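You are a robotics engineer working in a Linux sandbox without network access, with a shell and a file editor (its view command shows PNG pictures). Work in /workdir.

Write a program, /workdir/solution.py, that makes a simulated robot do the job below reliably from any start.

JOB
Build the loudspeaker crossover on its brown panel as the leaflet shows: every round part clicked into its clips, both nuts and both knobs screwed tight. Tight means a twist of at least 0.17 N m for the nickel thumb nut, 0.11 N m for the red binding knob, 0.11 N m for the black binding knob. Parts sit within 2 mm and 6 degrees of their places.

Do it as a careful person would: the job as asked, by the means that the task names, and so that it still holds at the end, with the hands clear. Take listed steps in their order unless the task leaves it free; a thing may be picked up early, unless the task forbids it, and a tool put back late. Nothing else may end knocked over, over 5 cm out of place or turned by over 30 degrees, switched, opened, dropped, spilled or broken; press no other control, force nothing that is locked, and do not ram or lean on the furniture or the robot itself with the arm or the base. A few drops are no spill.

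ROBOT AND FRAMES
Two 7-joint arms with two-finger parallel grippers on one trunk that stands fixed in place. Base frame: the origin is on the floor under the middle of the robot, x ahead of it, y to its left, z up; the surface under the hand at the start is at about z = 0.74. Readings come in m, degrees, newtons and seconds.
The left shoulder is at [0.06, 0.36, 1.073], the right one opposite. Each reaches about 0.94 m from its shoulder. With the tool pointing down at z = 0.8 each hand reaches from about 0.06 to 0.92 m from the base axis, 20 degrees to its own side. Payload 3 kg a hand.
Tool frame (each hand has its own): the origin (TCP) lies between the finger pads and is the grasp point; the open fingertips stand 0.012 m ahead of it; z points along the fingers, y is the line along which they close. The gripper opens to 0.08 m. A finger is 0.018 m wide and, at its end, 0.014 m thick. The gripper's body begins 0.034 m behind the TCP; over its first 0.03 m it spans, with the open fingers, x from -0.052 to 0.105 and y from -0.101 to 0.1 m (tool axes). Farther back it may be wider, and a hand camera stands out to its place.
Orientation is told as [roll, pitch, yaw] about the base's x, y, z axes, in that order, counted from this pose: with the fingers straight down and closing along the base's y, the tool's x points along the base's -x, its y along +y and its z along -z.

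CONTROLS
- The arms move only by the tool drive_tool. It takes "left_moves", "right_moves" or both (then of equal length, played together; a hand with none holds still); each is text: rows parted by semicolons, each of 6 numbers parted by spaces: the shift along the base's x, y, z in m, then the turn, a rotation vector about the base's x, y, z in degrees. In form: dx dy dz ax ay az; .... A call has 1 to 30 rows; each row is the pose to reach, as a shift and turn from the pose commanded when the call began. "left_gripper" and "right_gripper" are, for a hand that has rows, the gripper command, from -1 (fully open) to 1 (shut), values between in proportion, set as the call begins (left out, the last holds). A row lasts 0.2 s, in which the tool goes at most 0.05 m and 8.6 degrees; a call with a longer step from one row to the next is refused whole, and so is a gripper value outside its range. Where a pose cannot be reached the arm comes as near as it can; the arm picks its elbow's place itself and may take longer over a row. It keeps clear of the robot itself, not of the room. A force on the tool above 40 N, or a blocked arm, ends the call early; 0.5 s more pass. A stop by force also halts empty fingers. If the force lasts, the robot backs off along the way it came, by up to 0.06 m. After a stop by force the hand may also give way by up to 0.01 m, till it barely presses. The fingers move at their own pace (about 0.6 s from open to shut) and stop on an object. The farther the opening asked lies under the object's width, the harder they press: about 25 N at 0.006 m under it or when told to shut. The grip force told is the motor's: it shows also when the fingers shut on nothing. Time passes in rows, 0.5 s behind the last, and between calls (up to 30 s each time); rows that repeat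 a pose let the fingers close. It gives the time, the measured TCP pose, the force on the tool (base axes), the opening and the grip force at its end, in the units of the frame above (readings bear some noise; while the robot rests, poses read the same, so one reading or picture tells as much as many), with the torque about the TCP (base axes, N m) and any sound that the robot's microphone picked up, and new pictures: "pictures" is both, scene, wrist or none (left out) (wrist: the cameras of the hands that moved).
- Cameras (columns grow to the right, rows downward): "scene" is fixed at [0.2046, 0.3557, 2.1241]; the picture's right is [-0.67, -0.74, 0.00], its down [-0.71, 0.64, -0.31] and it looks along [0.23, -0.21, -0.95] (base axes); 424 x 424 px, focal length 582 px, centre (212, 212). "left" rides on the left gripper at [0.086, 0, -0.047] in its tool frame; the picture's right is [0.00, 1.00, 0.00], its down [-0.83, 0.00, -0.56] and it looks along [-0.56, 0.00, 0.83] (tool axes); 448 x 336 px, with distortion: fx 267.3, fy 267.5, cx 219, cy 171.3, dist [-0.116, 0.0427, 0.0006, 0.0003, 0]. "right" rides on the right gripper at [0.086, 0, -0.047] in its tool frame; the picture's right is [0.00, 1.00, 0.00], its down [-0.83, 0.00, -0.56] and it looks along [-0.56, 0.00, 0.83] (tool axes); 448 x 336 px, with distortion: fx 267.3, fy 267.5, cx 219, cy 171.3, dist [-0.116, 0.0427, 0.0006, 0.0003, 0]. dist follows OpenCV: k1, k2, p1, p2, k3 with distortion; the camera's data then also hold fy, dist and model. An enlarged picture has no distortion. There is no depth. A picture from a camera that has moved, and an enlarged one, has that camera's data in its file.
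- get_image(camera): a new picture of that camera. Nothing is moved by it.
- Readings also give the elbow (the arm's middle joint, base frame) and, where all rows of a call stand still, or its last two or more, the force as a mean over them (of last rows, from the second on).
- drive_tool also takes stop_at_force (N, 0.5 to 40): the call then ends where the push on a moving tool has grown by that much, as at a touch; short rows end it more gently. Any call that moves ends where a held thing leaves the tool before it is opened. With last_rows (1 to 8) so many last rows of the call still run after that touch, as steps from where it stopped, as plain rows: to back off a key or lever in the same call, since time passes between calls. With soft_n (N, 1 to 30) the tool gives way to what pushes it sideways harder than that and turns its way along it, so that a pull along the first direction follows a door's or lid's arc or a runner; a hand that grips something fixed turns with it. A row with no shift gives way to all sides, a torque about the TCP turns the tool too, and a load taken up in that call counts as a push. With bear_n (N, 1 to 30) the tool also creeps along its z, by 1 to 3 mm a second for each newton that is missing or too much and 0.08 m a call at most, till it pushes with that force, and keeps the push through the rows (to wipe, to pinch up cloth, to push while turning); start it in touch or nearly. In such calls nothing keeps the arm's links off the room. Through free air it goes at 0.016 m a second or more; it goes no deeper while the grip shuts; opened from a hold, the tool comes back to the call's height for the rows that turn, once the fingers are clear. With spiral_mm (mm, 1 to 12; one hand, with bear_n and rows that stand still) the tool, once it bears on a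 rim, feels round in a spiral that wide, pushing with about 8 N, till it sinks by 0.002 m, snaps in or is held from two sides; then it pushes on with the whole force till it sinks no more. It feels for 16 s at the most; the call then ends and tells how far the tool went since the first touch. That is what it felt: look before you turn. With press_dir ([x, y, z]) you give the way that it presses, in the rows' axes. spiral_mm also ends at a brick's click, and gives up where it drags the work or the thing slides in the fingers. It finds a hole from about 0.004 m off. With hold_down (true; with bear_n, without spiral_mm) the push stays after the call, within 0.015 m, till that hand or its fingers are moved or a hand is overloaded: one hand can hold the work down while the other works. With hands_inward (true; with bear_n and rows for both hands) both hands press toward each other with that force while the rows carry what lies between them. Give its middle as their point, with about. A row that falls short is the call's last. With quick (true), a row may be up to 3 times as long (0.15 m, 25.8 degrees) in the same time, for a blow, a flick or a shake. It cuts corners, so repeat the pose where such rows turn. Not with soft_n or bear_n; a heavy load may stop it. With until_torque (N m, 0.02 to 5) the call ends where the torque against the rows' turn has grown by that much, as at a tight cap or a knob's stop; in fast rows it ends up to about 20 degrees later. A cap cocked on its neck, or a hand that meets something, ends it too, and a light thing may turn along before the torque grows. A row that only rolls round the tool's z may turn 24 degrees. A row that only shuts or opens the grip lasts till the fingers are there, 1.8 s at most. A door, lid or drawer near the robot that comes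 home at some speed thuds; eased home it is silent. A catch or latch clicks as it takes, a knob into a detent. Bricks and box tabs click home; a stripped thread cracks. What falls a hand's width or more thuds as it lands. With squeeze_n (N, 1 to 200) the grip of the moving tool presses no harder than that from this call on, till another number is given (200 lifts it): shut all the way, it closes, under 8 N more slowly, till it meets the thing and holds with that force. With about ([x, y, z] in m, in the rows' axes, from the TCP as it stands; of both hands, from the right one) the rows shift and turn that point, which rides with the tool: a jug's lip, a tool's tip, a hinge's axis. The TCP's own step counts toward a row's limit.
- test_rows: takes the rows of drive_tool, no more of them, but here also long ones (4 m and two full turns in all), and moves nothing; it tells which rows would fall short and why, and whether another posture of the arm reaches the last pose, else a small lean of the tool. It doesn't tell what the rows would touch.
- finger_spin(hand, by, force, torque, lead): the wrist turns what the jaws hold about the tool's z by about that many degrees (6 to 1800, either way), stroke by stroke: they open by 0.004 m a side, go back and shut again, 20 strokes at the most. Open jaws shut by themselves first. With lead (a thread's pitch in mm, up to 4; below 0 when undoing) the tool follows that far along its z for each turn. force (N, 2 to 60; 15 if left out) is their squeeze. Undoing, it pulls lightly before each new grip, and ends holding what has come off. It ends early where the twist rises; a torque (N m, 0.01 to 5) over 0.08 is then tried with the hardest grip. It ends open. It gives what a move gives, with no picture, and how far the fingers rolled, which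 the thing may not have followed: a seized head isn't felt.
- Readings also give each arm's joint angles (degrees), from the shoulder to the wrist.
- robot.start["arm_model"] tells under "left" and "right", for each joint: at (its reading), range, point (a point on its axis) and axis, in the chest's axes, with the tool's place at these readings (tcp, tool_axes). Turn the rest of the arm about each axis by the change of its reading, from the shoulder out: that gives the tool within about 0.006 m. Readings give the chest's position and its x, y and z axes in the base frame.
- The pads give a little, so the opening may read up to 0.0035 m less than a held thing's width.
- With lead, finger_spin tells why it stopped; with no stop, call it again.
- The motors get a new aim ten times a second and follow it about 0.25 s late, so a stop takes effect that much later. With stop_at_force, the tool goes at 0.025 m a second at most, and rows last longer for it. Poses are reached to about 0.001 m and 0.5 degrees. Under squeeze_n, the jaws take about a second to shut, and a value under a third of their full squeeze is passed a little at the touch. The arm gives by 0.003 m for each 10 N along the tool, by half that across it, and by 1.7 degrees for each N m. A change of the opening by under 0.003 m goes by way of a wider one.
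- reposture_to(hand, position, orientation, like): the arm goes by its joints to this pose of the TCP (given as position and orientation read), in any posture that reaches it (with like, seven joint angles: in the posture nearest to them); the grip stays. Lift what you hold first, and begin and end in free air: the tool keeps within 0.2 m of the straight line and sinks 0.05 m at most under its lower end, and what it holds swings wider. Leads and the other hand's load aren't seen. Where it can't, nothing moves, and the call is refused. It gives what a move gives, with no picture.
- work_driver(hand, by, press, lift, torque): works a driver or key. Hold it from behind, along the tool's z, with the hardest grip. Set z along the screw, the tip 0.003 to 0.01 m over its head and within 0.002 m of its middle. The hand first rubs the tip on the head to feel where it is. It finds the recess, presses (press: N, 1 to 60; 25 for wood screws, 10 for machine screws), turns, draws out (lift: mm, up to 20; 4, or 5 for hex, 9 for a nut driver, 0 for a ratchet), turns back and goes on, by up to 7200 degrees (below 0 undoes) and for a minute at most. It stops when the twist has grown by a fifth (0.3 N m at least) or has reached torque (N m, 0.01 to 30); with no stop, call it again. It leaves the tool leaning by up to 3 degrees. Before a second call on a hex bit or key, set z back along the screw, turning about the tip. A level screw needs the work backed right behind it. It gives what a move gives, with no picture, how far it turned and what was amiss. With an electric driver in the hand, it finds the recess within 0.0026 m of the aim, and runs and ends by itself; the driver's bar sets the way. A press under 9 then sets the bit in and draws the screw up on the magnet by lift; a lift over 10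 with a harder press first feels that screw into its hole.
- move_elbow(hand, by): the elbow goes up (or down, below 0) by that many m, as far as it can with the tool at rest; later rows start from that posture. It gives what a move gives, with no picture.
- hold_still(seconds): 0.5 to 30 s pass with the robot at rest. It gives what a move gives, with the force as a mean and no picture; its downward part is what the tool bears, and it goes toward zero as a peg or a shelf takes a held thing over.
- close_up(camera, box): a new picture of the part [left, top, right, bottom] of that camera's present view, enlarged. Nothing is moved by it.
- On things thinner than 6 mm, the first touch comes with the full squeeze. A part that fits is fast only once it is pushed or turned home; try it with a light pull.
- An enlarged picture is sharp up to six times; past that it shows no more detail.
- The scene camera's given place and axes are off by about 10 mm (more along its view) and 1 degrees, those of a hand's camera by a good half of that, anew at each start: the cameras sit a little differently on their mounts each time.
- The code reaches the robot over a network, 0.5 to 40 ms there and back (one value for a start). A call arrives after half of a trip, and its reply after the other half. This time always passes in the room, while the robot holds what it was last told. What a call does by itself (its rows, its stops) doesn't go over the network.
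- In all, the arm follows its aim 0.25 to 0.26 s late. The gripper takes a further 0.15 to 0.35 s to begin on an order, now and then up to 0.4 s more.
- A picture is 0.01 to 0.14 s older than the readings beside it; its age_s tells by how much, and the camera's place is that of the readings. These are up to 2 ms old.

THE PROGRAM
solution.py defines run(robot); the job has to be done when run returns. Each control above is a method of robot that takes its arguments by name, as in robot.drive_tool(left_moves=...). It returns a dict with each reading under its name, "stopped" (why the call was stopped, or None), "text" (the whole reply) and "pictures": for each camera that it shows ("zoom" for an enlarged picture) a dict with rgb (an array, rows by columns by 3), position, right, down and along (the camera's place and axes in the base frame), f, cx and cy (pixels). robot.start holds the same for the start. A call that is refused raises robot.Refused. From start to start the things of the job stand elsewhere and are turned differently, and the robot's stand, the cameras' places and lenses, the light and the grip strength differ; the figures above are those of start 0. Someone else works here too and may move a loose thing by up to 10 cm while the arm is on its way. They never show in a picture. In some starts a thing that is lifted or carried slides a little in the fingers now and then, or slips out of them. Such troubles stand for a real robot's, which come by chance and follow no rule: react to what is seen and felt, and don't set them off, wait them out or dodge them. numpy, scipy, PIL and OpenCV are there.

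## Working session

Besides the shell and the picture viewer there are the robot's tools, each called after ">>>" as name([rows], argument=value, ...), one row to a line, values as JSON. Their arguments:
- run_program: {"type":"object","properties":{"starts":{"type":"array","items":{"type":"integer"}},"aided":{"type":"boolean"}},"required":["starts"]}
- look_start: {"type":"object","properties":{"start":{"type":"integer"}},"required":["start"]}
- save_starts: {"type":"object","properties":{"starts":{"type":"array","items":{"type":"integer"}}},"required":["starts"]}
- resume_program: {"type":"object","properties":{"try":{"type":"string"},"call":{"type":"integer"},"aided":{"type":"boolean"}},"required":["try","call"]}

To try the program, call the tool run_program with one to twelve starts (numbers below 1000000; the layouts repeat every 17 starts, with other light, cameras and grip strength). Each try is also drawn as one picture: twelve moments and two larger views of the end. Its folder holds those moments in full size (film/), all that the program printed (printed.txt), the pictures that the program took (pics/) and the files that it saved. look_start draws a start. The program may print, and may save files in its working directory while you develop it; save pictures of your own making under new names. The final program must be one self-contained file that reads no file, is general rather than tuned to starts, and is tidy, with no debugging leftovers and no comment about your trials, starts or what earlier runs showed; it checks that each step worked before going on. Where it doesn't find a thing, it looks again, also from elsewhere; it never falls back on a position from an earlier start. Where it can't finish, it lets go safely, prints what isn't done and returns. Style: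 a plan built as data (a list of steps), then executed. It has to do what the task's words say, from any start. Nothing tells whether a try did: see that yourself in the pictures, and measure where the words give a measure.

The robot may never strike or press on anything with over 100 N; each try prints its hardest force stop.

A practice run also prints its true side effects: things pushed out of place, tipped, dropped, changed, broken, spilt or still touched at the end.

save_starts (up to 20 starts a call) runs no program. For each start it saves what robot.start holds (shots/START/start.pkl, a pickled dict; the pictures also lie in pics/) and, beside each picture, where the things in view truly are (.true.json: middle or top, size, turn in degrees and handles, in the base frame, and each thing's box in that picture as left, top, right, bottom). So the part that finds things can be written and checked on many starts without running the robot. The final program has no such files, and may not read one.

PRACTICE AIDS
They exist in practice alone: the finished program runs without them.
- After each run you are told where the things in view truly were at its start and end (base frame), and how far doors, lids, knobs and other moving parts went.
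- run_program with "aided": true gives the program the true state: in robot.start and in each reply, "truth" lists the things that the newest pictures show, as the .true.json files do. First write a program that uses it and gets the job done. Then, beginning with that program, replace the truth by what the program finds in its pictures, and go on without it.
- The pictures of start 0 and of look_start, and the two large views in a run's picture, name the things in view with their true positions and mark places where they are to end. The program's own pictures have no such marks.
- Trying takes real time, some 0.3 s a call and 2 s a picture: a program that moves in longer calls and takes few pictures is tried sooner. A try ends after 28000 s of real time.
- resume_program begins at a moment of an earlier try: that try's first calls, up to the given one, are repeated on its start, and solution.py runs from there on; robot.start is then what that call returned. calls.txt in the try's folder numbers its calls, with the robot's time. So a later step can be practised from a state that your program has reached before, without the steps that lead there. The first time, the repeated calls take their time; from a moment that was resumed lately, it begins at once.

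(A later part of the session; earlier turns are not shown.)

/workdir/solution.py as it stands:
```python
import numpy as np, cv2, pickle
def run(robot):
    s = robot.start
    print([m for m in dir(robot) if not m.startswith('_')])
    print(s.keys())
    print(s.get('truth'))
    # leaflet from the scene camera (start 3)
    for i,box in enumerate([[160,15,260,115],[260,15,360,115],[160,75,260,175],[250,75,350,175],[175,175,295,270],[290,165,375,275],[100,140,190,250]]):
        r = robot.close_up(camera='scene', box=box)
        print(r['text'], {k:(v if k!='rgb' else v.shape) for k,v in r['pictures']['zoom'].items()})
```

View /workdir/v/a.png

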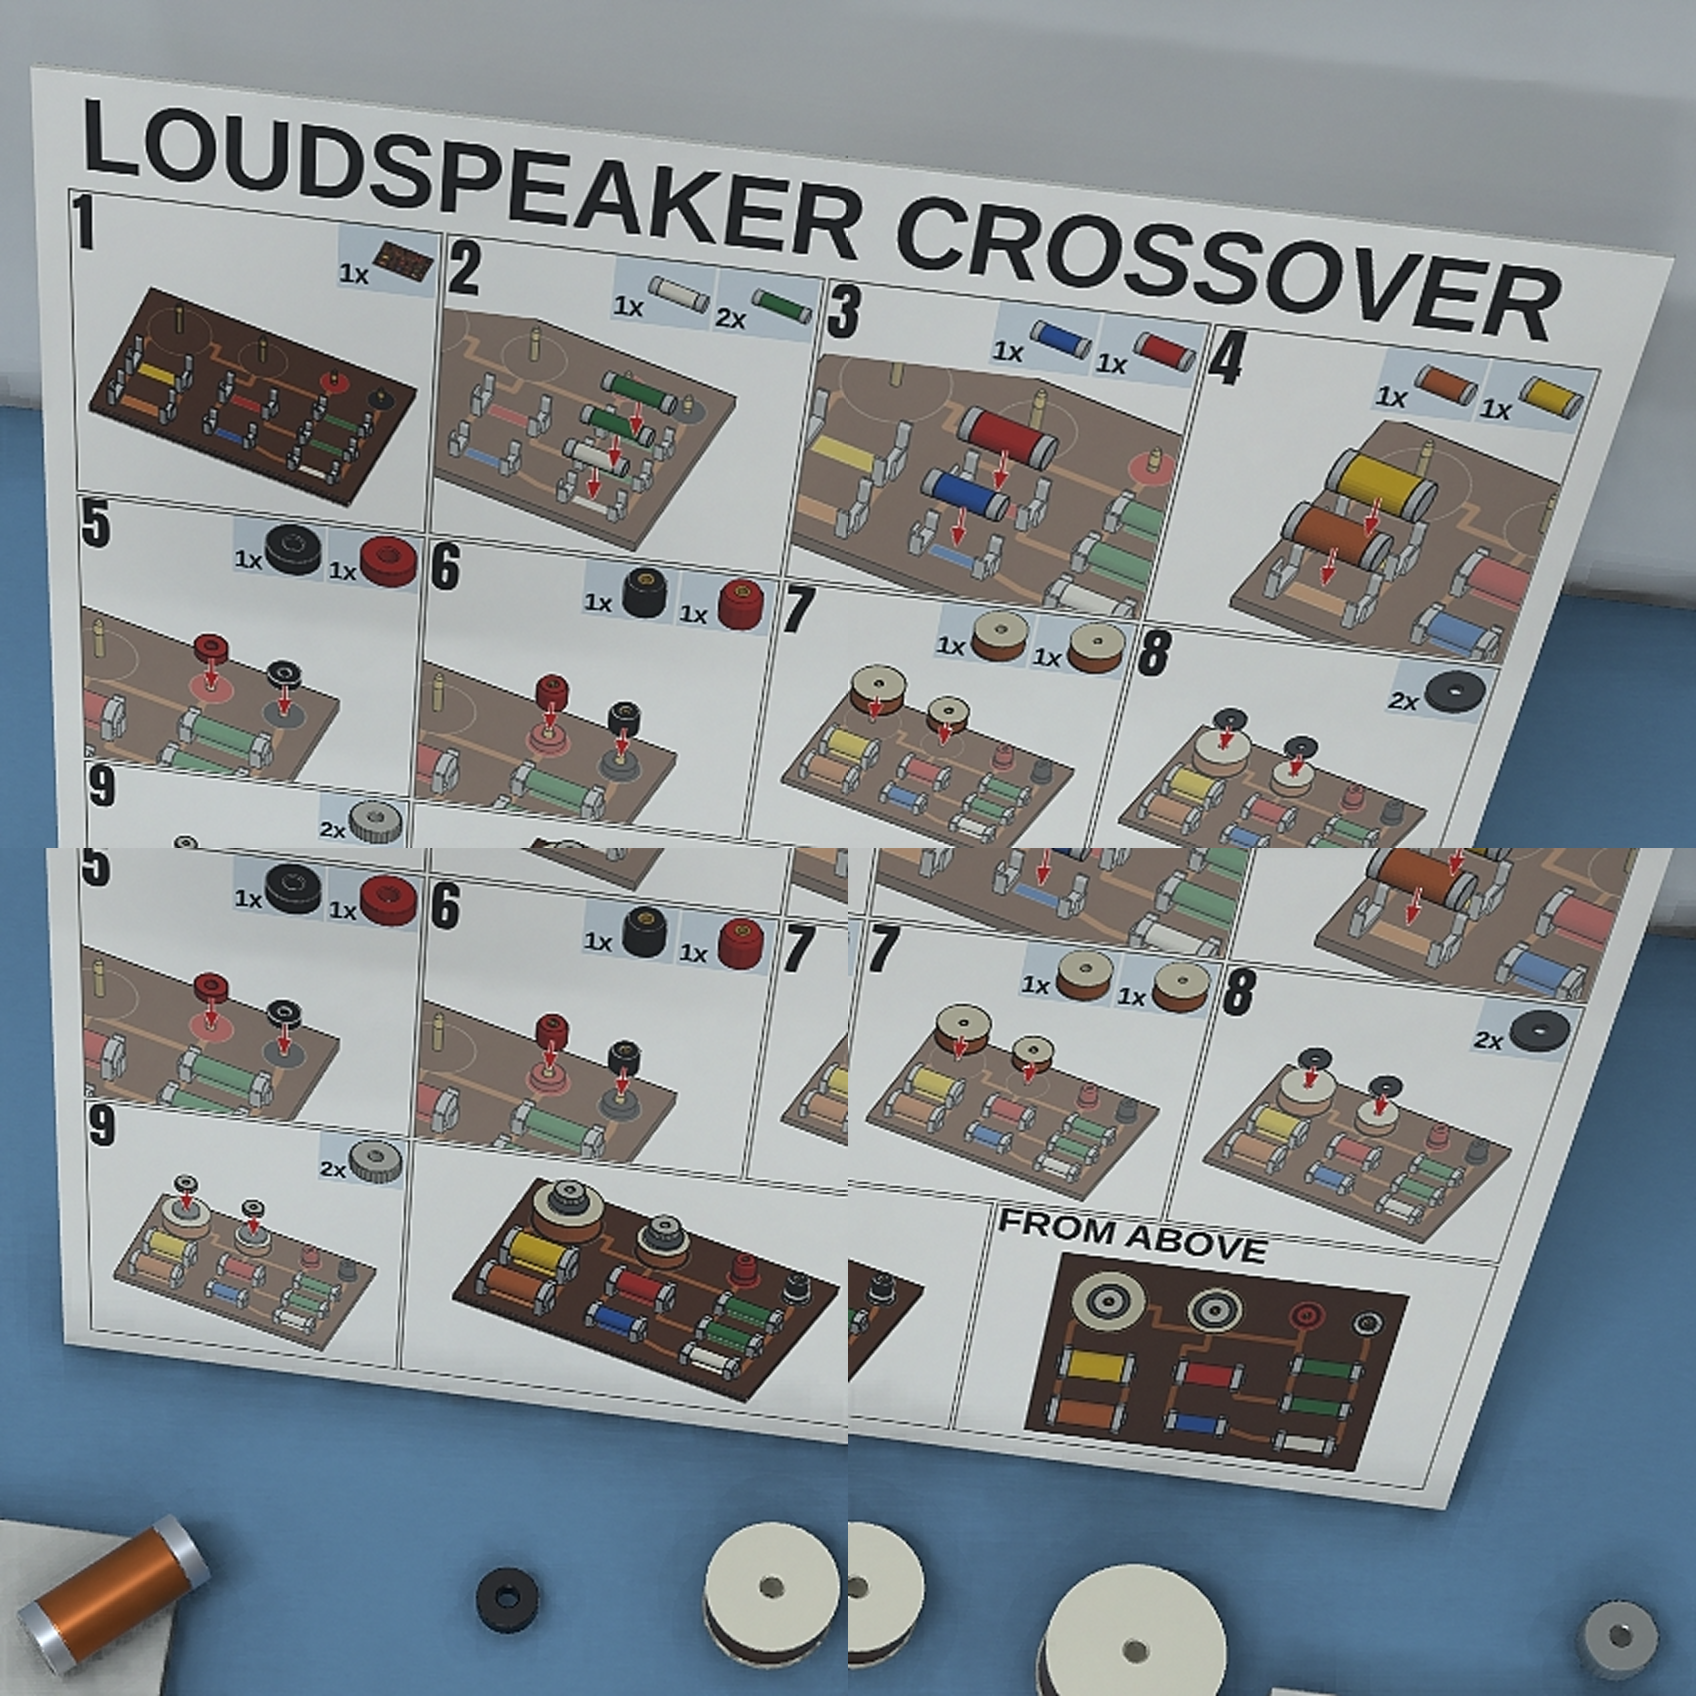

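View /workdir/runs/002_start3/film.png

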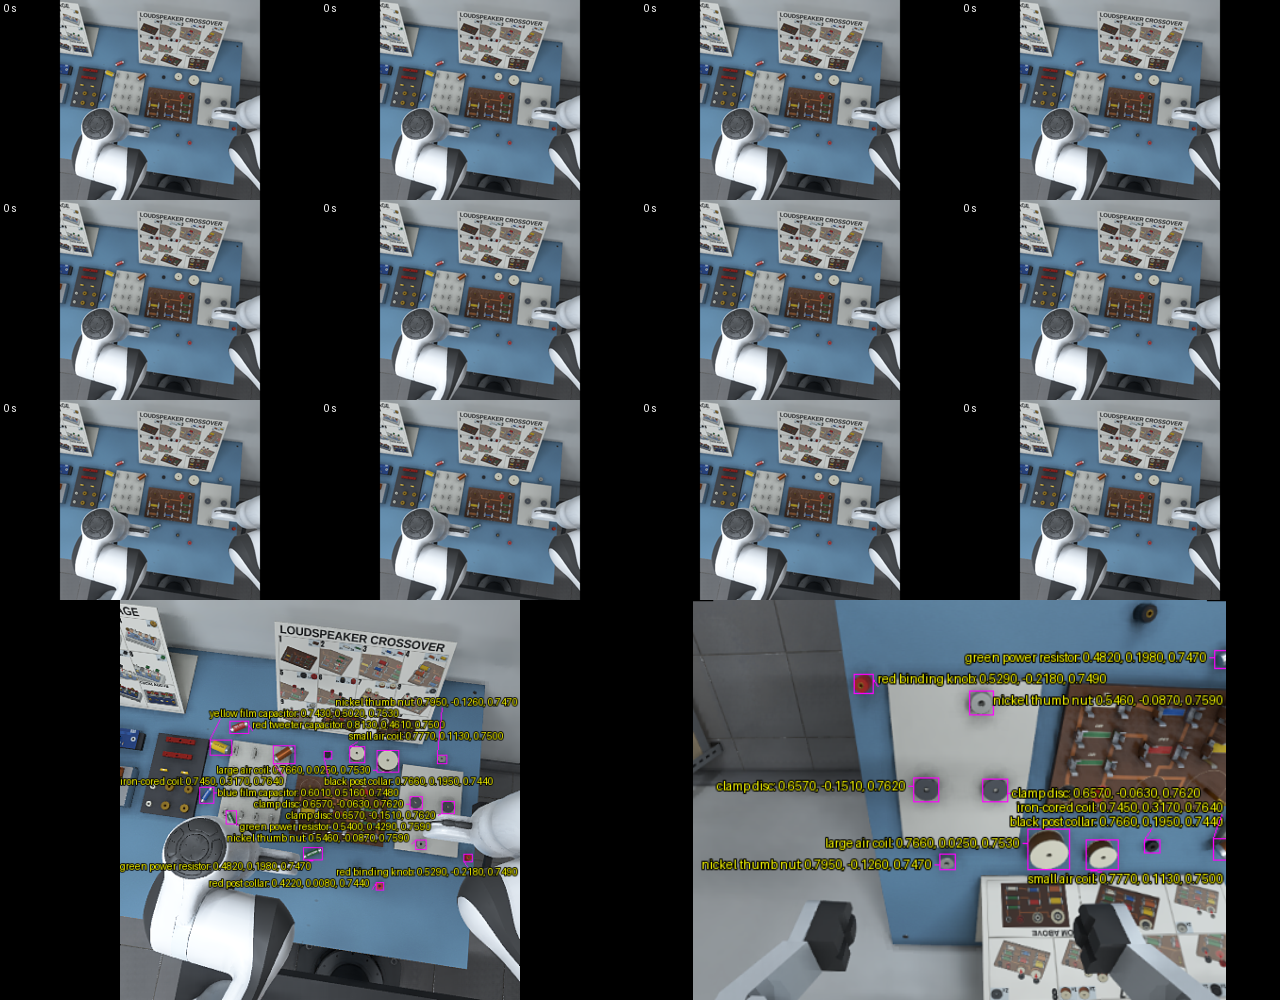

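```bash
cd /workdir; python3 -c "
import cv2,glob,numpy as np
f=sorted(glob.glob('runs/002_start3/pics/*zoom*.png'))
ims=[cv2.imread(x) for x in f[4:]]
a=np.hstack(ims)
b=np.hstack([cv2.imread(f'shots/{i}/pics/000_scene.png') for i in (12,13,14)])
c=np.hstack([cv2.imread(f'shots/{i}/pics/000_scene.png') for i in (15,16)]+[cv2.resize(cv2.imread('shots/16/pics/000_right.png'),(424,424))])
cv2.imwrite('v/a.png',np.vstack([a,b,c]))
"; python3 -c "
import json
for i in range(17):
    T={}
    for c in ['scene','left','right']:
        for t in json.load(open(f'/workdir/shots/{i}/pics/000_{c}.true.json'))['things']:
            if 'disc' in t['name']: T[tuple(t['centre'])]=t['yaw']
    print(i,T)
"; pip list 2>/dev/null
```

```text
0 {(0.607, -0.163, 0.762): -90.0, (0.607, -0.251, 0.762): -90.0}
1 {(0.607, -0.113, 0.762): -90.0, (0.607, -0.201, 0.762): -90.0}
2 {(0.62, -0.191, 0.762): -90.0, (0.621, -0.279, 0.762): -90.0}
3 {(0.657, -0.063, 0.762): -90.0, (0.657, -0.151, 0.762): -90.0}
4 {(0.607, -0.113, 0.762): -90.0, (0.607, -0.201, 0.762): -90.0}
5 {(0.657, -0.163, 0.762): -90.0, (0.657, -0.251, 0.762): -90.0}
6 {(0.654, -0.075, 0.762): -91.0, (0.652, -0.163, 0.762): -91.0}
7 {(0.65, -0.209, 0.762): -91.0, (0.648, -0.297, 0.762): -91.0}
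8 {(0.654, -0.131, 0.762): -91.0, (0.652, -0.219, 0.762): -91.0}
9 {(0.607, -0.263, 0.762): -90.0, (0.607, -0.351, 0.762): -90.0}
10 {(0.607, -0.213, 0.762): -90.0, (0.607, -0.301, 0.762): -90.0}
11 {(0.657, -0.113, 0.762): -90.0, (0.657, -0.201, 0.762): -90.0}
12 {(0.657, -0.063, 0.762): -90.0, (0.657, -0.151, 0.762): -90.0}
13 {(0.657, -0.113, 0.762): -90.0, (0.657, -0.201, 0.762): -90.0}
14 {(0.657, -0.113, 0.762): -90.0, (0.657, -0.201, 0.762): -90.0}
15 {(0.607, -0.163, 0.762): -90.0, (0.607, -0.251, 0.762): -90.0}
16 {(0.477, -0.223, 0.762): -90.0, (0.477, -0.311, 0.762): -90.0}
```

View /workdir/v/a.png

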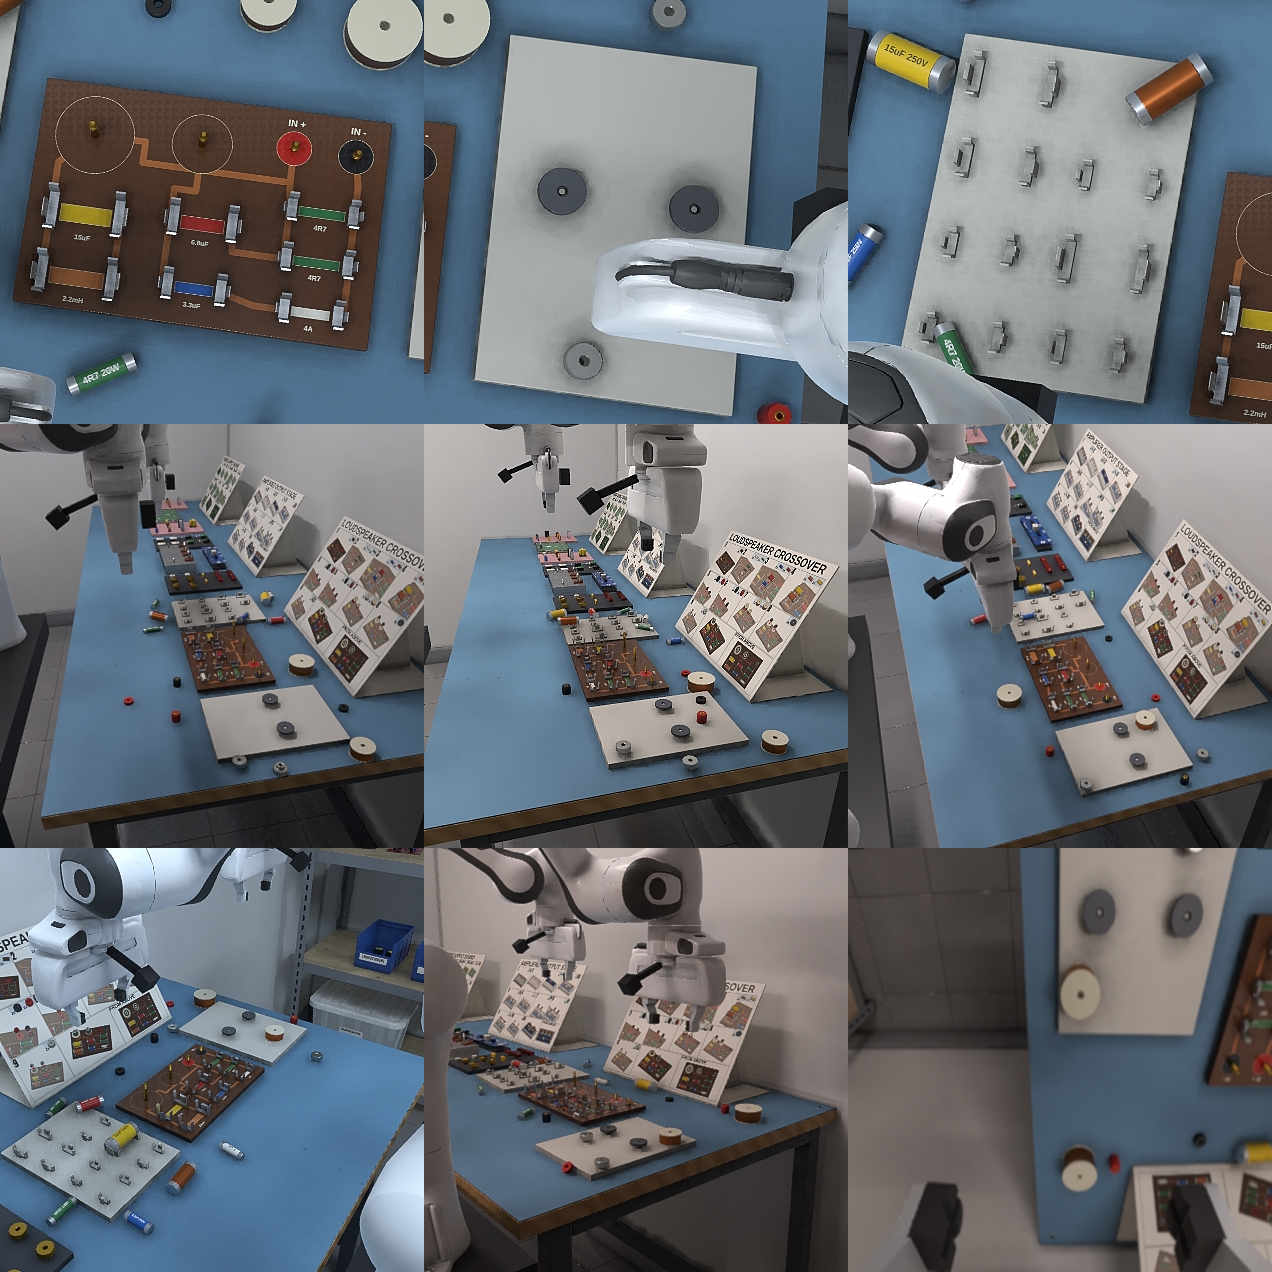

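```bash
mkdir -p /workdir/dev; cd /workdir; cat > dev/base.py <<'EOF'
import numpy as np, cv2, pickle, time
from scipy.spatial.transform import Rotation as Rot
R0 = np.diag([-1.,1.,-1.])
def rpy(r=0,p=0,y=0): return Rot.from_euler('xyz',[r,p,y],degrees=True).as_matrix()@R0
class Arm:
    def __init__(s, robot, side):
        s.robot=robot; s.side=side; s.take(robot.start)
    def take(s,r):
        s.r=r
        if s.side+'_position' in r:
            s.p=np.array(r[s.side+'_position']); s.R=rpy(*r[s.side+'_orientation'])
            s.f=np.array(r[s.side+'_wrist_force']); s.w=r[s.side+'_grip_width']; s.t=np.array(r[s.side+'_torque']); s.q=r[s.side+'_joint angles']
        return r
    def rows(s,rows,grip=None,**k):
        a={s.side+'_moves':'; '.join(' '.join('%.5f'%v for v in r) for r in rows)}
        if grip is not None: a[s.side+'_gripper']=float(np.clip(1-2*grip/0.08,-1,1))
        return s.take(s.robot.drive_tool(**a,**k))
    def move(s,p=None,R=None,step=0.04,turn=8.,hold=0,**k):
        d=np.zeros(3) if p is None else np.asarray(p)-s.p
        w=np.zeros(3) if R is None else Rot.from_matrix(R@s.R.T).as_rotvec(degrees=True)
        n=int(max(1,np.ceil(np.linalg.norm(d)/step),np.ceil(np.linalg.norm(w)/turn)))
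        full=np.r_[d,w]
        while n+hold>30:
            s.rows([full*(i+1)/n for i in range(20)],**k); full=full*(n-20)/n; n-=20
        return s.rows([full*(i+1)/n for i in range(n)]+[full]*hold,**k)
    def st(s):
        return f"t={s.r.get('time_s')} p={s.p} o={s.r[s.side+'_orientation']} f={s.f} tq={s.t} w={s.w} gf={s.r[s.side+'_finger_force']} q={s.q} stop={s.r['stopped']}"
    def look_pose(s,target,dist,R,row=-0.1):
        cam=R@np.array([0.086,0,-0.047]); al=R@np.array([-0.56,0,0.83]); dn=R@np.array([-0.83,0,-0.56])
        d=al+row*dn; d/=np.linalg.norm(d)
        return np.asarray(target)-dist*d-cam
EOF
cat dev/base.py > solution.py; cat >> solution.py <<'EOF'
def run(robot):
    L,Rr=Arm(robot,'left'),Arm(robot,'right')
    c=np.array([0.61,0.145,0.752])
    out=[]
    for a,other,park,sg in ((Rr,L,[0.45,0.55,1.05],1),(L,Rr,[0.45,-0.35,1.05],-1)):
        other.move(park,rpy())
        for (r,p,y,dist) in [(0,0,0,.26),(0,25,0,.24),(0,0,sg*45,.26),(0,0,sg*90,.26),(0,0,-sg*45,.26),(0,0,-sg*80,.26),(0,20,sg*90,.24),(15,15,0,.24),(-15,15,0,.24)]:
            R=rpy(r,p,y); P=a.look_pose(c,dist,R)
            t0=time.time()
            a.move(P,R); print(np.round(P,4),(r,p,y),a.st())
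            a.move(P,R); print('   ',a.st(), time.time()-t0)
            t0=time.time()
            rr=robot.get_image(camera=a.side); 
            out.append((a.side,a.p,a.R,rr['pictures'][a.side]))
            for box in ([60,20,228,146],[220,20,388,146],[60,130,228,256],[220,130,388,256]):
                rr=robot.close_up(camera=a.side,box=box); out.append((a.side,a.p,a.R,rr['pictures']['zoom']))
            print('   pics',time.time()-t0, rr.keys())
    pickle.dump(out,open('views.pkl','wb'))
EOF
```

```text
(no output)
```

>>> run_program(starts=[3])

```text
start 3: the program ran to its end; ended at 64 s after 128 calls; force stops 0; side effects: none; picture: runs/003_start3/film.png
truly, at the start (base frame, m): large air coil middle [0.766, 0.025, 0.753], turned -54.0 degrees; clamp disc middle [0.657, -0.063, 0.762], turned -90.0 degrees; small air coil middle [0.777, 0.113, 0.75], turned -155.0 degrees; clamp disc middle [0.657, -0.151, 0.762], turned -90.0 degrees; red post collar middle [0.422, 0.008, 0.744], turned 136.0 degrees; black post collar middle [0.766, 0.195, 0.744], turned 122.0 degrees; green power resistor middle [0.482, 0.198, 0.747], turned -59.0 degrees; blue film capacitor middle [0.601, 0.516, 0.748], turned -24.0 degrees; white speaker fuse middle [0.488, 0.38, 0.747], turned 18.0 degrees; yellow film capacitor middle [0.743, 0.502, 0.753], turned -106.0 degrees; red tweeter capacitor middle [0.813, 0.461, 0.75], turned 122.0 degrees; green power resistor middle [0.54, 0.429, 0.759], turned -145.0 degrees; iron-cored coil middle [0.745, 0.317, 0.764], turned -48.0 degrees; nickel thumb nut middle [0.546, -0.087, 0.759], turned 171.0 degrees; nickel thumb nut middle [0.795, -0.126, 0.747], turned 147.0 degrees; red binding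 knob middle [0.529, -0.218, 0.749], turned -125.0 degrees
truly, at the end (base frame, m): large air coil middle [0.766, 0.025, 0.753], turned -54.0 degrees; clamp disc middle [0.657, -0.063, 0.762], turned -90.0 degrees; small air coil middle [0.777, 0.113, 0.75], turned -155.0 degrees; clamp disc middle [0.657, -0.151, 0.762], turned -90.0 degrees; red post collar middle [0.422, 0.008, 0.744], turned 136.0 degrees; black post collar middle [0.766, 0.195, 0.744], turned 122.0 degrees; green power resistor middle [0.482, 0.198, 0.747], turned -59.0 degrees; blue film capacitor middle [0.601, 0.516, 0.748], turned -24.0 degrees; yellow film capacitor middle [0.743, 0.502, 0.753], turned -106.0 degrees; red tweeter capacitor middle [0.813, 0.461, 0.75], turned 122.0 degrees; iron-cored coil middle [0.745, 0.317, 0.764], turned -48.0 degrees; nickel thumb nut middle [0.546, -0.087, 0.759], turned 171.0 degrees; nickel thumb nut middle [0.795, -0.126, 0.747], turned 147.0 degrees; red binding knob middle [0.529, -0.218, 0.749], turned -125.0 degrees; black binding knob middle [0.453, 0.076, 0.749], turned -167.0 degrees; crossover panel middle [0.61, 0.14, 0.767], turned -90.0 degrees
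t=47.8 p=[0.5836 0.1189 0.9335] o=[-0.3, 0.0, 45.1] f=[-0.7 -0.1  0. ] tq=[ 0.    0.01 -0.01] w=0.0804 gf=0.1 q=[20.0, 14.8, 4.8, 120.9, -1.6, 44.0, 70.9] stop=None
    t=48.5 p=[0.5847 0.1192 0.9336] o=[0.0, 0.4, 45.0] f=[ 0.1 -0.3 -0.1] tq=[ 0.   -0.03 -0.01] w=0.0804 gf=0.2 q=[19.8, 15.1, 4.9, 120.4, -1.2, 44.7, 70.4] stop=None 2.485508680343628
   pics 2.079591989517212 dict_keys(['stopped', 'text', '2.52 times; it has an f, cx and cy of its own', 'pictures'])
[0.6035 0.1083 0.9339] (0, 0, 80) t=50.2 p=[0.603  0.1078 0.9337] o=[0.2, -0.1, 80.2] f=[-0.1  0.3  0. ] tq=[ 0.02  0.   -0.02] w=0.0804 gf=0.1 q=[24.7, 18.3, 0.3, 115.5, -0.2, 46.4, 105.3] stop=None
    t=50.9 p=[0.6043 0.1079 0.9343] o=[0.2, -0.1, 80.0] f=[ 0.3  0.  -0.5] tq=[ 0.    0.01 -0.02] w=0.0804 gf=0.1 q=[24.6, 18.3, 0.3, 115.3, -0.2, 46.5, 105.0] stop=None 1.1306276321411133
   pics 2.182497978210449 dict_keys(['stopped', 'text', '2.52 times; it has an f, cx and cy of its own', 'pictures'])
[0.61   0.1149 0.9159] (0, 20, -90) t=55.9 p=[0.6101 0.1151 0.9159] o=[-0.4, 19.9, -90.4] f=[ 0.9 -0.3 -0.3] tq=[ 0.02  0.04 -0.03] w=0.0804 gf=0.0 q=[11.7, 26.5, 18.7, 105.9, -28.8, 62.7, -44.5] stop=None
    t=56.6 p=[0.6099 0.1148 0.9156] o=[-0.4, 19.9, -90.3] f=[-0.1 -0.1  0.5] tq=[ 0.03 -0.03  0.01] w=0.0804 gf=0.1 q=[11.7, 26.5, 18.7, 105.9, -28.8, 62.7, -44.4] stop=None 3.008218765258789
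   pics 2.046905755996704 dict_keys(['stopped', 'text', '2.52 times; it has an f, cx and cy of its own', 'pictures'])
[0.6243 0.1025 0.9125] (15, 15, 0) t=59.5 p=[0.6239 0.1025 0.9142] o=[15.4, 14.9, 0.6] f=[-0.7  0.4  0.4] tq=[-0.03 -0.01 -0.01] w=0.0804 gf=0.0 q=[20.6, 34.3, 7.4, 90.5, -11.2, 76.1, 30.8] stop=None
    t=60.2 p=[0.6242 0.102  0.9119] o=[14.8, 15.4, -0.2] f=[ 0.6  0.7 -0.2] tq=[-0.01 -0.02  0.  ] w=0.0804 gf=0.1 q=[20.3, 34.6, 7.6, 90.3, -11.0, 76.0, 29.8] stop=None 1.6655421257019043
   pics 2.3006978034973145 dict_keys(['stopped', 'text', '2.52 times; it has an f, cx and cy of its own', 'pictures'])
[0.6243 0.1875 0.9125] (-15, 15, 0) t=62.4 p=[0.6232 0.1865 0.9123] o=[-14.6, 14.8, 0.1] f=[-0.3  0.1  0.5] tq=[0.03 0.01 0.02] w=0.0804 gf=0.1 q=[1.0, 24.5, 12.6, 109.1, 14.5, 58.7, 6.2] stop=None
    t=63.8 p=[0.6251 0.1892 0.9123] o=[-15.2, 15.2, 0.0] f=[0.  0.4 0.2] tq=[-0.02 -0.02 -0.01] w=0.0804 gf=0.1 q=[0.5, 24.9, 12.7, 108.4, 14.9, 59.4, 5.6] stop=None 2.11466646194458
   pics 2.2786734104156494 dict_keys(['stopped', 'text', '2.52 times; it has an f, cx and cy of its own', 'pictures'])
```

```bash
cd /workdir; d=$(ls -d runs/* | tail -1); ls $d; cut -c1-260 $d/printed.txt | head -30
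```

```text
calls.txt
film
film.png
pics
printed.txt
solution.py
views.pkl
[0.5727 0.145  0.9339] (0, 0, 0) t=4.2 p=[0.573  0.1435 0.9339] o=[-0.1, 0.0, -0.1] f=[ 0.7 -0.7 -0.3] tq=[ 0.03  0.02 -0.01] w=0.08 gf=0.2 q=[37.6, 38.6, 9.0, 82.9, -6.6, 59.1, 48.1] stop=None
    t=4.9 p=[0.5726 0.1458 0.9345] o=[0.0, 0.0, 0.0] f=[-0.6 -0.4 -0.1] tq=[0.   0.   0.04] w=0.08 gf=0.1 q=[37.7, 38.7, 9.0, 82.7, -6.6, 59.1, 48.2] stop=None 1.6657629013061523
   pics 2.36558198928833 dict_keys(['stopped', 'text', '2.52 times; it has an f, cx and cy of its own', 'pictures'])
[0.6543 0.145  0.9127] (0, 25, 0) t=6.4 p=[0.625  0.1453 0.9209] o=[0.1, 16.3, 0.2] f=[ 0.1 -0.4  0. ] tq=[-0.02 -0.04 -0.02] w=0.08 gf=0.1 q=[35.6, 69.2, 11.4, 29.0, 0.0, 94.6, 40.6] stop=None
    t=7.2 p=[0.6252 0.1451 0.9203] o=[0.1, 16.3, 0.2] f=[-0.1 -0.6  0.2] tq=[ 0.03 -0.02  0.  ] w=0.08 gf=0.1 q=[35.5, 69.0, 11.3, 29.5, 0.0, 94.3, 40.6] stop=None 1.1996712684631348
   pics 2.076812267303467 dict_keys(['stopped', 'text', '2.52 times; it has an f, cx and cy of its own', 'pictures'])
[0.5837 0.1187 0.9339] (0, 0, 45) t=9.1 p=[0.5837 0.1182 0.9333] o=[0.1, -0.1, 45.2] f=[ 0.4  0.4 -0.4] tq=[0.02 0.01 0.  ] w=0.08 gf=0.0 q=[29.8, 37.5, 15.9, 86.2, -11.2, 57.8, 3.3] stop=None
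    t=9.8 p=[0.5836 0.1188 0.9339] o=[-0.2, 0.3, 44.5] f=[-1.  -1.2 -0.1] tq=[ 0.03  0.   -0.01] w=0.08 gf=0.1 q=[30.1, 37.6, 15.7, 85.7, -11.4, 58.6, 4.2] stop=None 1.231067180633545
   pics 1.9328927993774414 dict_keys(['stopped', 'text', '2.52 times; it has an f, cx and cy of its own', 'pictures'])
[0.61   0.1077 0.9339] (0, 0, 90) t=11.6 p=[0.6109 0.1069 0.9341] o=[0.3, -0.1, 90.4] f=[0.1 0.  0.1] tq=[0.   0.05 0.  ] w=0.08 gf=0.1 q=[23.0, 41.2, 22.9, 81.6, -16.9, 60.8, -41.4] stop=None
    t=12.3 p=[0.6095 0.1077 0.9339] o=[0.2, 0.0, 89.8] f=[-0.2 -0.6  0.1] tq=[-0.01  0.02 -0.02] w=0.08 gf=0.0 q=[23.2, 41.1, 22.8, 81.7, -16.8, 60.7, -40.6] stop=None 1.323845386505127
   pics 1.6945581436157227 dict_keys(['stopped', 'text', '2.52 times; it has an f, cx and cy of its own', 'pictures'])
[0.5837 0.1713 0.9339] (0, 0, -45) t=16.5 p=[0.5837 0.1709 0.9341] o=[-0.3, 0.3, -45.0] f=[-0.7  0.7 -0.1] tq=[-0.01  0.01  0.05] w=0.08 gf=0.0 q=[45.2, 44.1, 0.2, 72.8, 0.2, 63.3, 90.2] stop=None
    t=17.2 p=[0.5836 0.1718 0.9342] o=[0.1, 0.0, -44.9] f=[0.9 0.4 0.6] tq=[-0.01 -0.02  0.  ] w=0.08 gf=0.1 q=[45.4, 44.0, 0.1, 73.2, 0.0, 62.7, 90.4] stop=None 2.1249194145202637
   pics 2.2588775157928467 dict_keys(['stopped', 'text', '2.52 times; it has an f, cx and cy of its own', 'pictures'])
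[0.6035 0.1817 0.9339] (0, 0, -80) t=19.6 p=[0.6048 0.1808 0.9338] o=[-0.2, -0.1, -80.0] f=[-0.1  0.3 -0.5] tq=[ 0.02 -0.04  0.01] w=0.08 gf=0.1 q=[55.4, 51.2, -17.6, 62.6, 14.7, 68.5, 118.6] stop=None
    t=21.2 p=[0.6028 0.1825 0.9337] o=[0.3, -0.2, -80.0] f=[-0.2  0.5  0.5] tq=[-0.01 -0.01 -0.01] w=0.08 gf=0.1 q=[55.9, 50.7, -17.7, 63.6, 14.5, 67.6, 118.8] stop=None 1.6103816032409668
   pics 2.1614558696746826 dict_keys(['stopped', 'text', '2.52 times; it has an f, cx and cy of its own', 'pictures'])
[0.61   0.1751 0.9159] (0, 20, 90) t=23.6 p=[0.604  0.1787 0.9274] o=[-8.4, 5.8, -19.4] f=[ 0.9  0.7 -0.2] tq=[0.   0.01 0.02] w=0.08 gf=0.2 q=[46.1, 69.0, -6.3, 27.8, 7.2, 93.5, 62.1] stop=None
    t=24.4 p=[0.6035 0.1775 0.9263] o=[-8.5, 6.3, -15.5] f=[ 0.3 -0.3 -0.1] tq=[0.02 0.   0.03] w=0.08 gf=0.0 q=[45.9, 69.8, -5.4, 26.5, 6.0, 94.4, 58.4] stop=None 2.3557841777801514
   pics 2.01369571685791 dict_keys(['stopped', 'text', '2.52 times; it has an f, cx and cy of its own', 'pictures'])
[0.6243 0.1025 0.9125] (15, 15, 0) t=26.0 p=[0.623  0.1042 0.9115] o=[15.0, 14.7, 0.0] f=[-0.6 -0.6  1.4] tq=[-0.05 -0.04 -0.01] w=0.08 gf=0.0 q=[27.0, 44.8, 11.0, 76.8, 14.6, 62.7, 29.9] stop=None
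    t=26.7 p=[0.6255 0.1006 0.913 ] o=[14.9, 15.2, -0.1] f=[0.1 0.9 0.1] tq=[-0.02  0.   -0.01] w=0.08 gf=0.1 q=[26.7, 45.1, 11.0, 76.1, 14.6, 63.8, 29.9] stop=None 1.1316757202148438
   pics 2.0115818977355957 dict_keys(['stopped', 'text', '2.52 times; it has an f, cx and cy of its own', 'pictures'])
[0.6243 0.1875 0.9125] (-15, 15, 0) t=28.2 p=[0.6241 0.1473 0.9132] o=[-1.0, 15.2, 0.0] f=[-0.2 -0.3 -0.2] tq=[ 0.02 -0.01  0.  ] w=0.08 gf=0.1 q=[37.5, 68.1, 6.1, 31.7, 3.4, 92.6, 40.1] stop=None
    t=28.9 p=[0.6242 0.1486 0.9139] o=[-1.3, 15.0, -0.1] f=[ 0.4 -0.1  0.7] tq=[-0.02  0.01 -0.01] w=0.08 gf=0.1 q=[38.0, 71.1, 6.1, 26.0, 3.0, 95.3, 40.5] stop=None 1.15008544921875
   pics 2.063312292098999 dict_keys(['stopped', 'text', '2.52 times; it has an f, cx and cy of its own', 'pictures'])
[0.5727 0.145  0.9339] (0, 0, 0) t=35.6 p=[0.5713 0.1424 0.9357] o=[0.2, 0.1, 0.0] f=[ 0.4 -0.1  0.9] tq=[-0.03 -0.02  0.  ] w=0.0804 gf=0.2 q=[13.7, 11.9, 9.5, 125.0, -3.0, 43.5, 25.2] stop=None
    t=36.3 p=[0.5733 0.1452 0.9343] o=[0.0, 0.0, 0.0] f=[-0.9 -0.3  0.1] tq=[-0.01  0.01  0.  ] w=0.0804 gf=0.0 q=[13.4, 12.0, 9.4, 125.0, -2.8, 43.2, 24.6] stop=None 2.785212993621826
   pics 2.2859580516815186 dict_keys(['stopped', 'text', '2.52 times; it has an f, cx and cy of its own', 'pictures'])
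```

```bash
cd /workdir; python3 -c "
import cv2,pickle,numpy as np
V=pickle.load(open('runs/003_start3/views.pkl','rb'))
print(len(V)); print([ (v[3]['rgb'].shape) for v in V[:5]]); print({k:v for k,v in V[1][3].items() if k!='rgb'})
def im(i): return cv2.resize(V[i][3]['rgb'][:,:,::-1],(448,336))
rows=[np.hstack([im(i) for i in r]) for r in ([45,46,47],[50,48,49],[15,18,19])]
cv2.imwrite('v/a.png',np.vstack(rows))
"
```

```text
90
[(336, 448, 3), (333, 448, 3), (333, 448, 3), (333, 448, 3), (333, 448, 3)]
{'position': array([0.4873, 0.1453, 0.9793]), 'right': array([4.e-04, 1.e+00, 3.e-04]), 'down': array([ 8.276e-01, -6.000e-04,  5.613e-01]), 'along': array([ 0.5613,  0.    , -0.8276]), 'f': 651.2, 'cx': 419.8, 'cy': 394.3, 'age_s': 0.048}
```

View /workdir/v/a.png

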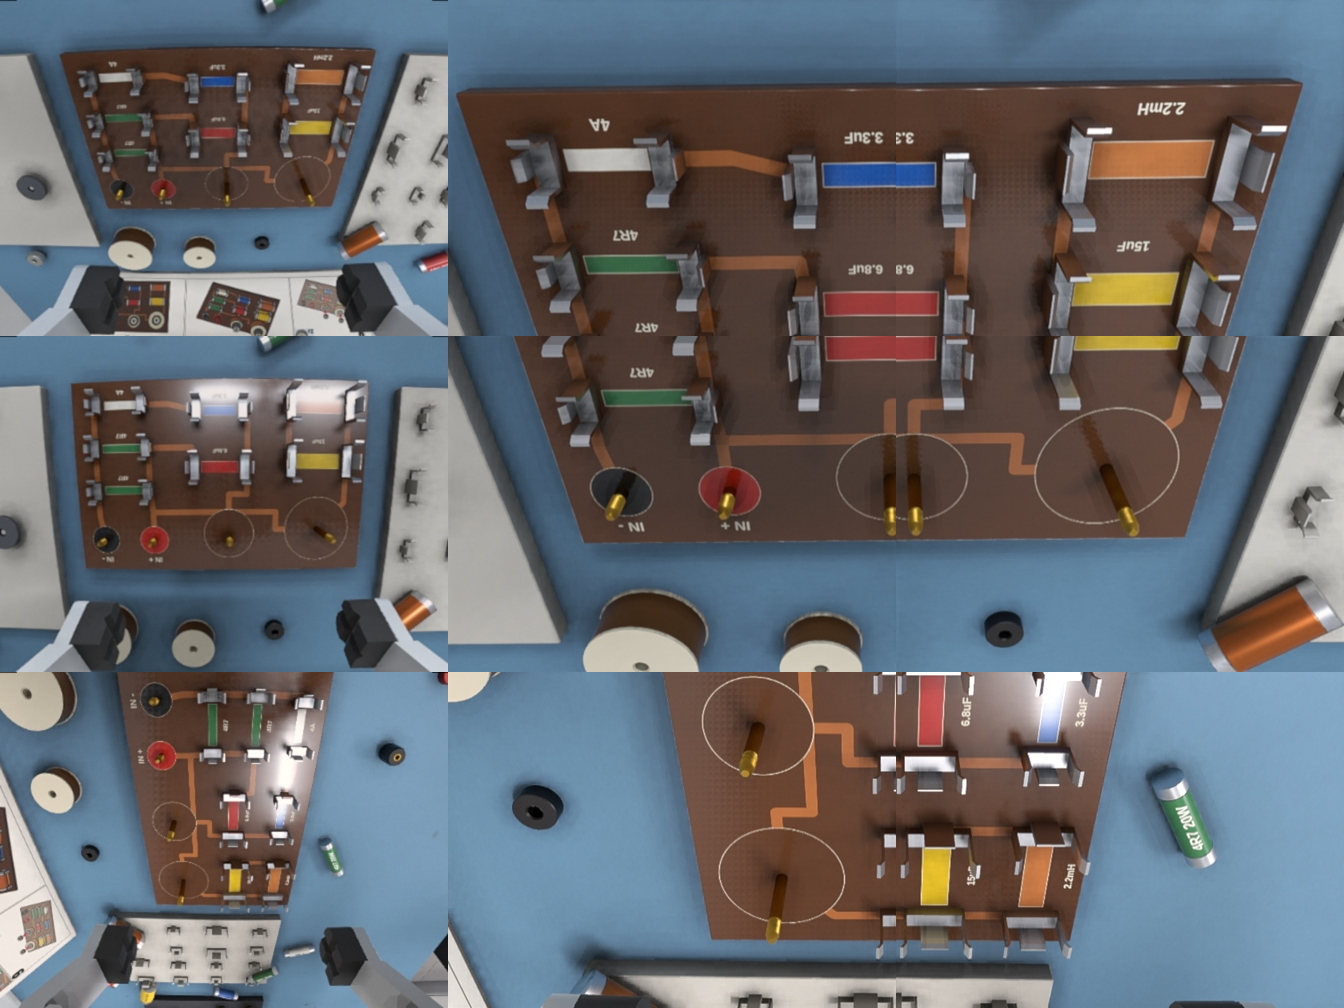

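```bash
cd /workdir; cat > dev/geo.py <<'EOF'
import numpy as np, cv2, pickle
from scipy.spatial.transform import Rotation as Rot
from scipy.optimize import least_squares
class View:
    def __init__(s,pic,corr=np.zeros(6)):
        s.pic=pic; s.rgb=pic['rgb']
        A=np.c_[pic['right'],pic['down'],pic['along']]; u,_,vt=np.linalg.svd(A); s.A0=u@vt; s.p0=np.array(pic['position'])
        s.K=np.array([[pic['f'],0,pic['cx']],[0,pic.get('fy',pic['f']),pic['cy']],[0,0,1.]]); s.dist=np.array(pic.get('dist',np.zeros(5)),float)
        s.set(corr)
    def set(s,c):
        s.A=s.A0@Rot.from_rotvec(c[3:]).as_matrix(); s.p=s.p0+s.A0@c[:3]; return s
    def proj(s,X,off=-0.5):
        q=(np.asarray(X)-s.p)@s.A; x=q[...,0]/q[...,2]; y=q[...,1]/q[...,2]
        k1,k2,p1,p2,k3=s.dist; r2=x*x+y*y; g=1+k1*r2+k2*r2*r2+k3*r2**3
        xd=x*g+2*p1*x*y+p2*(r2+2*x*x); yd=y*g+p1*(r2+2*y*y)+2*p2*x*y
        return np.stack([s.K[0,0]*xd+s.K[0,2]+off,s.K[1,1]*yd+s.K[1,2]+off],-1)
    def ray(s,uv,off=-0.5):
        n=cv2.undistortPointsIter(np.asarray(uv,float).reshape(-1,1,2)-off,s.K,s.dist,None,None,(3,30,1e-10)).reshape(-1,2)
        return np.c_[n,np.ones(len(n))]@s.A.T
    def on(s,uv,z):
        d=s.ray(uv); return s.p+d*((z-s.p[2])/d[:,2])[:,None]
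    def flat(s,x0,y0,x1,y1,z,res):
        # rows: x decreasing, cols: y decreasing
        X,Y=np.meshgrid(np.arange(x1,x0,-res),np.arange(y1,y0,-res),indexing='ij')
        uv=s.proj(np.stack([X,Y,np.full_like(X,z)],-1)).astype(np.float32)
        h,w=s.rgb.shape[:2]
        ok=(uv[...,0]>1)&(uv[...,0]<w-2)&(uv[...,1]>1)&(uv[...,1]<h-2)
        return cv2.remap(s.rgb,uv[...,0],uv[...,1],cv2.INTER_CUBIC)*ok[...,None].astype(np.uint8),ok
EOF
cat > dev/ba.py <<'EOF'
import sys; sys.path.insert(0,'dev')
from geo import *
V=pickle.load(open('runs/003_start3/views.pkl','rb'))
idx=[i for i in range(len(V)) if i%5]
views=[View(V[i][3]) for i in idx]; side=[int(V[i][0]=='left') for i in idx]; grp=[i//5 for i in idx]
x0,y0,x1,y1=.52,0,.70,.28; res=.0003
par=np.r_[np.zeros(12),.752]
sift=cv2.SIFT_create(contrastThreshold=.02)
for it,tol in enumerate([.02,.003,.001]):
    F=[]
    for v,sd in zip(views,side):
        v.set(par[sd*6:sd*6+6]); im,ok=v.flat(x0,y0,x1,y1,par[12],res)
        k,d=sift.detectAndCompute(cv2.cvtColor(im,cv2.COLOR_RGB2GRAY),cv2.erode(ok.astype(np.uint8),np.ones((15,15))))
        if len(k)<3: F.append(None); continue
        P=np.array([[x1-q.pt[1]*res,y1-q.pt[0]*res,par[12]] for q in k]); F.append((P,v.proj(P),d))
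    M=[]
    bf=cv2.BFMatcher()
    for a in range(len(F)):
        for b in range(a):
            if F[a] is None or F[b] is None or grp[a]==grp[b]: continue
            m=[(p.queryIdx,p.trainIdx) for p,q in bf.knnMatch(F[a][2],F[b][2],k=2) if p.distance<.7*q.distance]
            if len(m)<5: continue
            m=np.array(m); d=F[a][0][m[:,0]]-F[b][0][m[:,1]]
            m=m[np.linalg.norm(d,axis=1)<tol]
            if len(m)>3: M.append((a,b,m))
    rays=[None if f is None else v.ray(f[1])@v.A for v,f in zip(views,F)]
    def resid(p):
        W=[]
        for v,sd,r in zip(views,side,rays):
            if r is None: W.append(None); continue
            v.set(p[sd*6:sd*6+6]); d=r@v.A.T; W.append(v.p+d*((p[12]-v.p[2])/d[:,2])[:,None])
        return np.concatenate([(W[a][m[:,0]]-W[b][m[:,1]])[:,:2].ravel() for a,b,m in M])*1000
    r=least_squares(resid,par,loss='cauchy',f_scale=.2,x_scale=.001); par=r.x
    print(len(r.fun),np.median(np.abs(r.fun)),np.round(par[[0,1,2,6,7,8]]*1000,2),np.round(np.degrees(par[[3,4,5,9,10,11]]),3),par[12])
np.save('dev/cal3.npy',par)
ims=[]
res=.0002
for v,sd in zip(views,side):
    v.set(par[sd*6:sd*6+6]); im,ok=v.flat(x0,y0,x1,y1,par[12],res); ims.append(np.where(ok[...,None],im,np.nan).astype(np.float16))
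out=np.concatenate([np.nanmedian(np.array([m[r:r+50] for m in ims],np.float32),0) for r in range(0,ims[0].shape[0],50)])
cv2.imwrite('v/mosaic.png',np.nan_to_num(out)[:,:,::-1].astype(np.uint8))
EOF
time python3 dev/ba.py 2>&1 | grep -v Warn
```

```text
61438 0.3574758181851406 [ -3.17  -0.17 -18.07  -3.06  -1.41   1.84] [ 0.406 -0.376 -0.448 -0.497 -0.477  0.694] 0.7548121058946154
57764 0.29962114507958715 [ -3.21  -0.22 -18.67  -3.13  -1.45   1.25] [ 0.389 -0.377 -0.439 -0.518 -0.463  0.681] 0.754807122684778
25054 0.12639492269818364 [ -3.56  -0.89 -21.16  -3.19  -1.41   3.43] [ 0.247 -0.362 -0.489 -0.447 -0.386  0.543] 0.754533240820319
real	1m0.958s
user	1m13.914s
sys	0m9.653s
```

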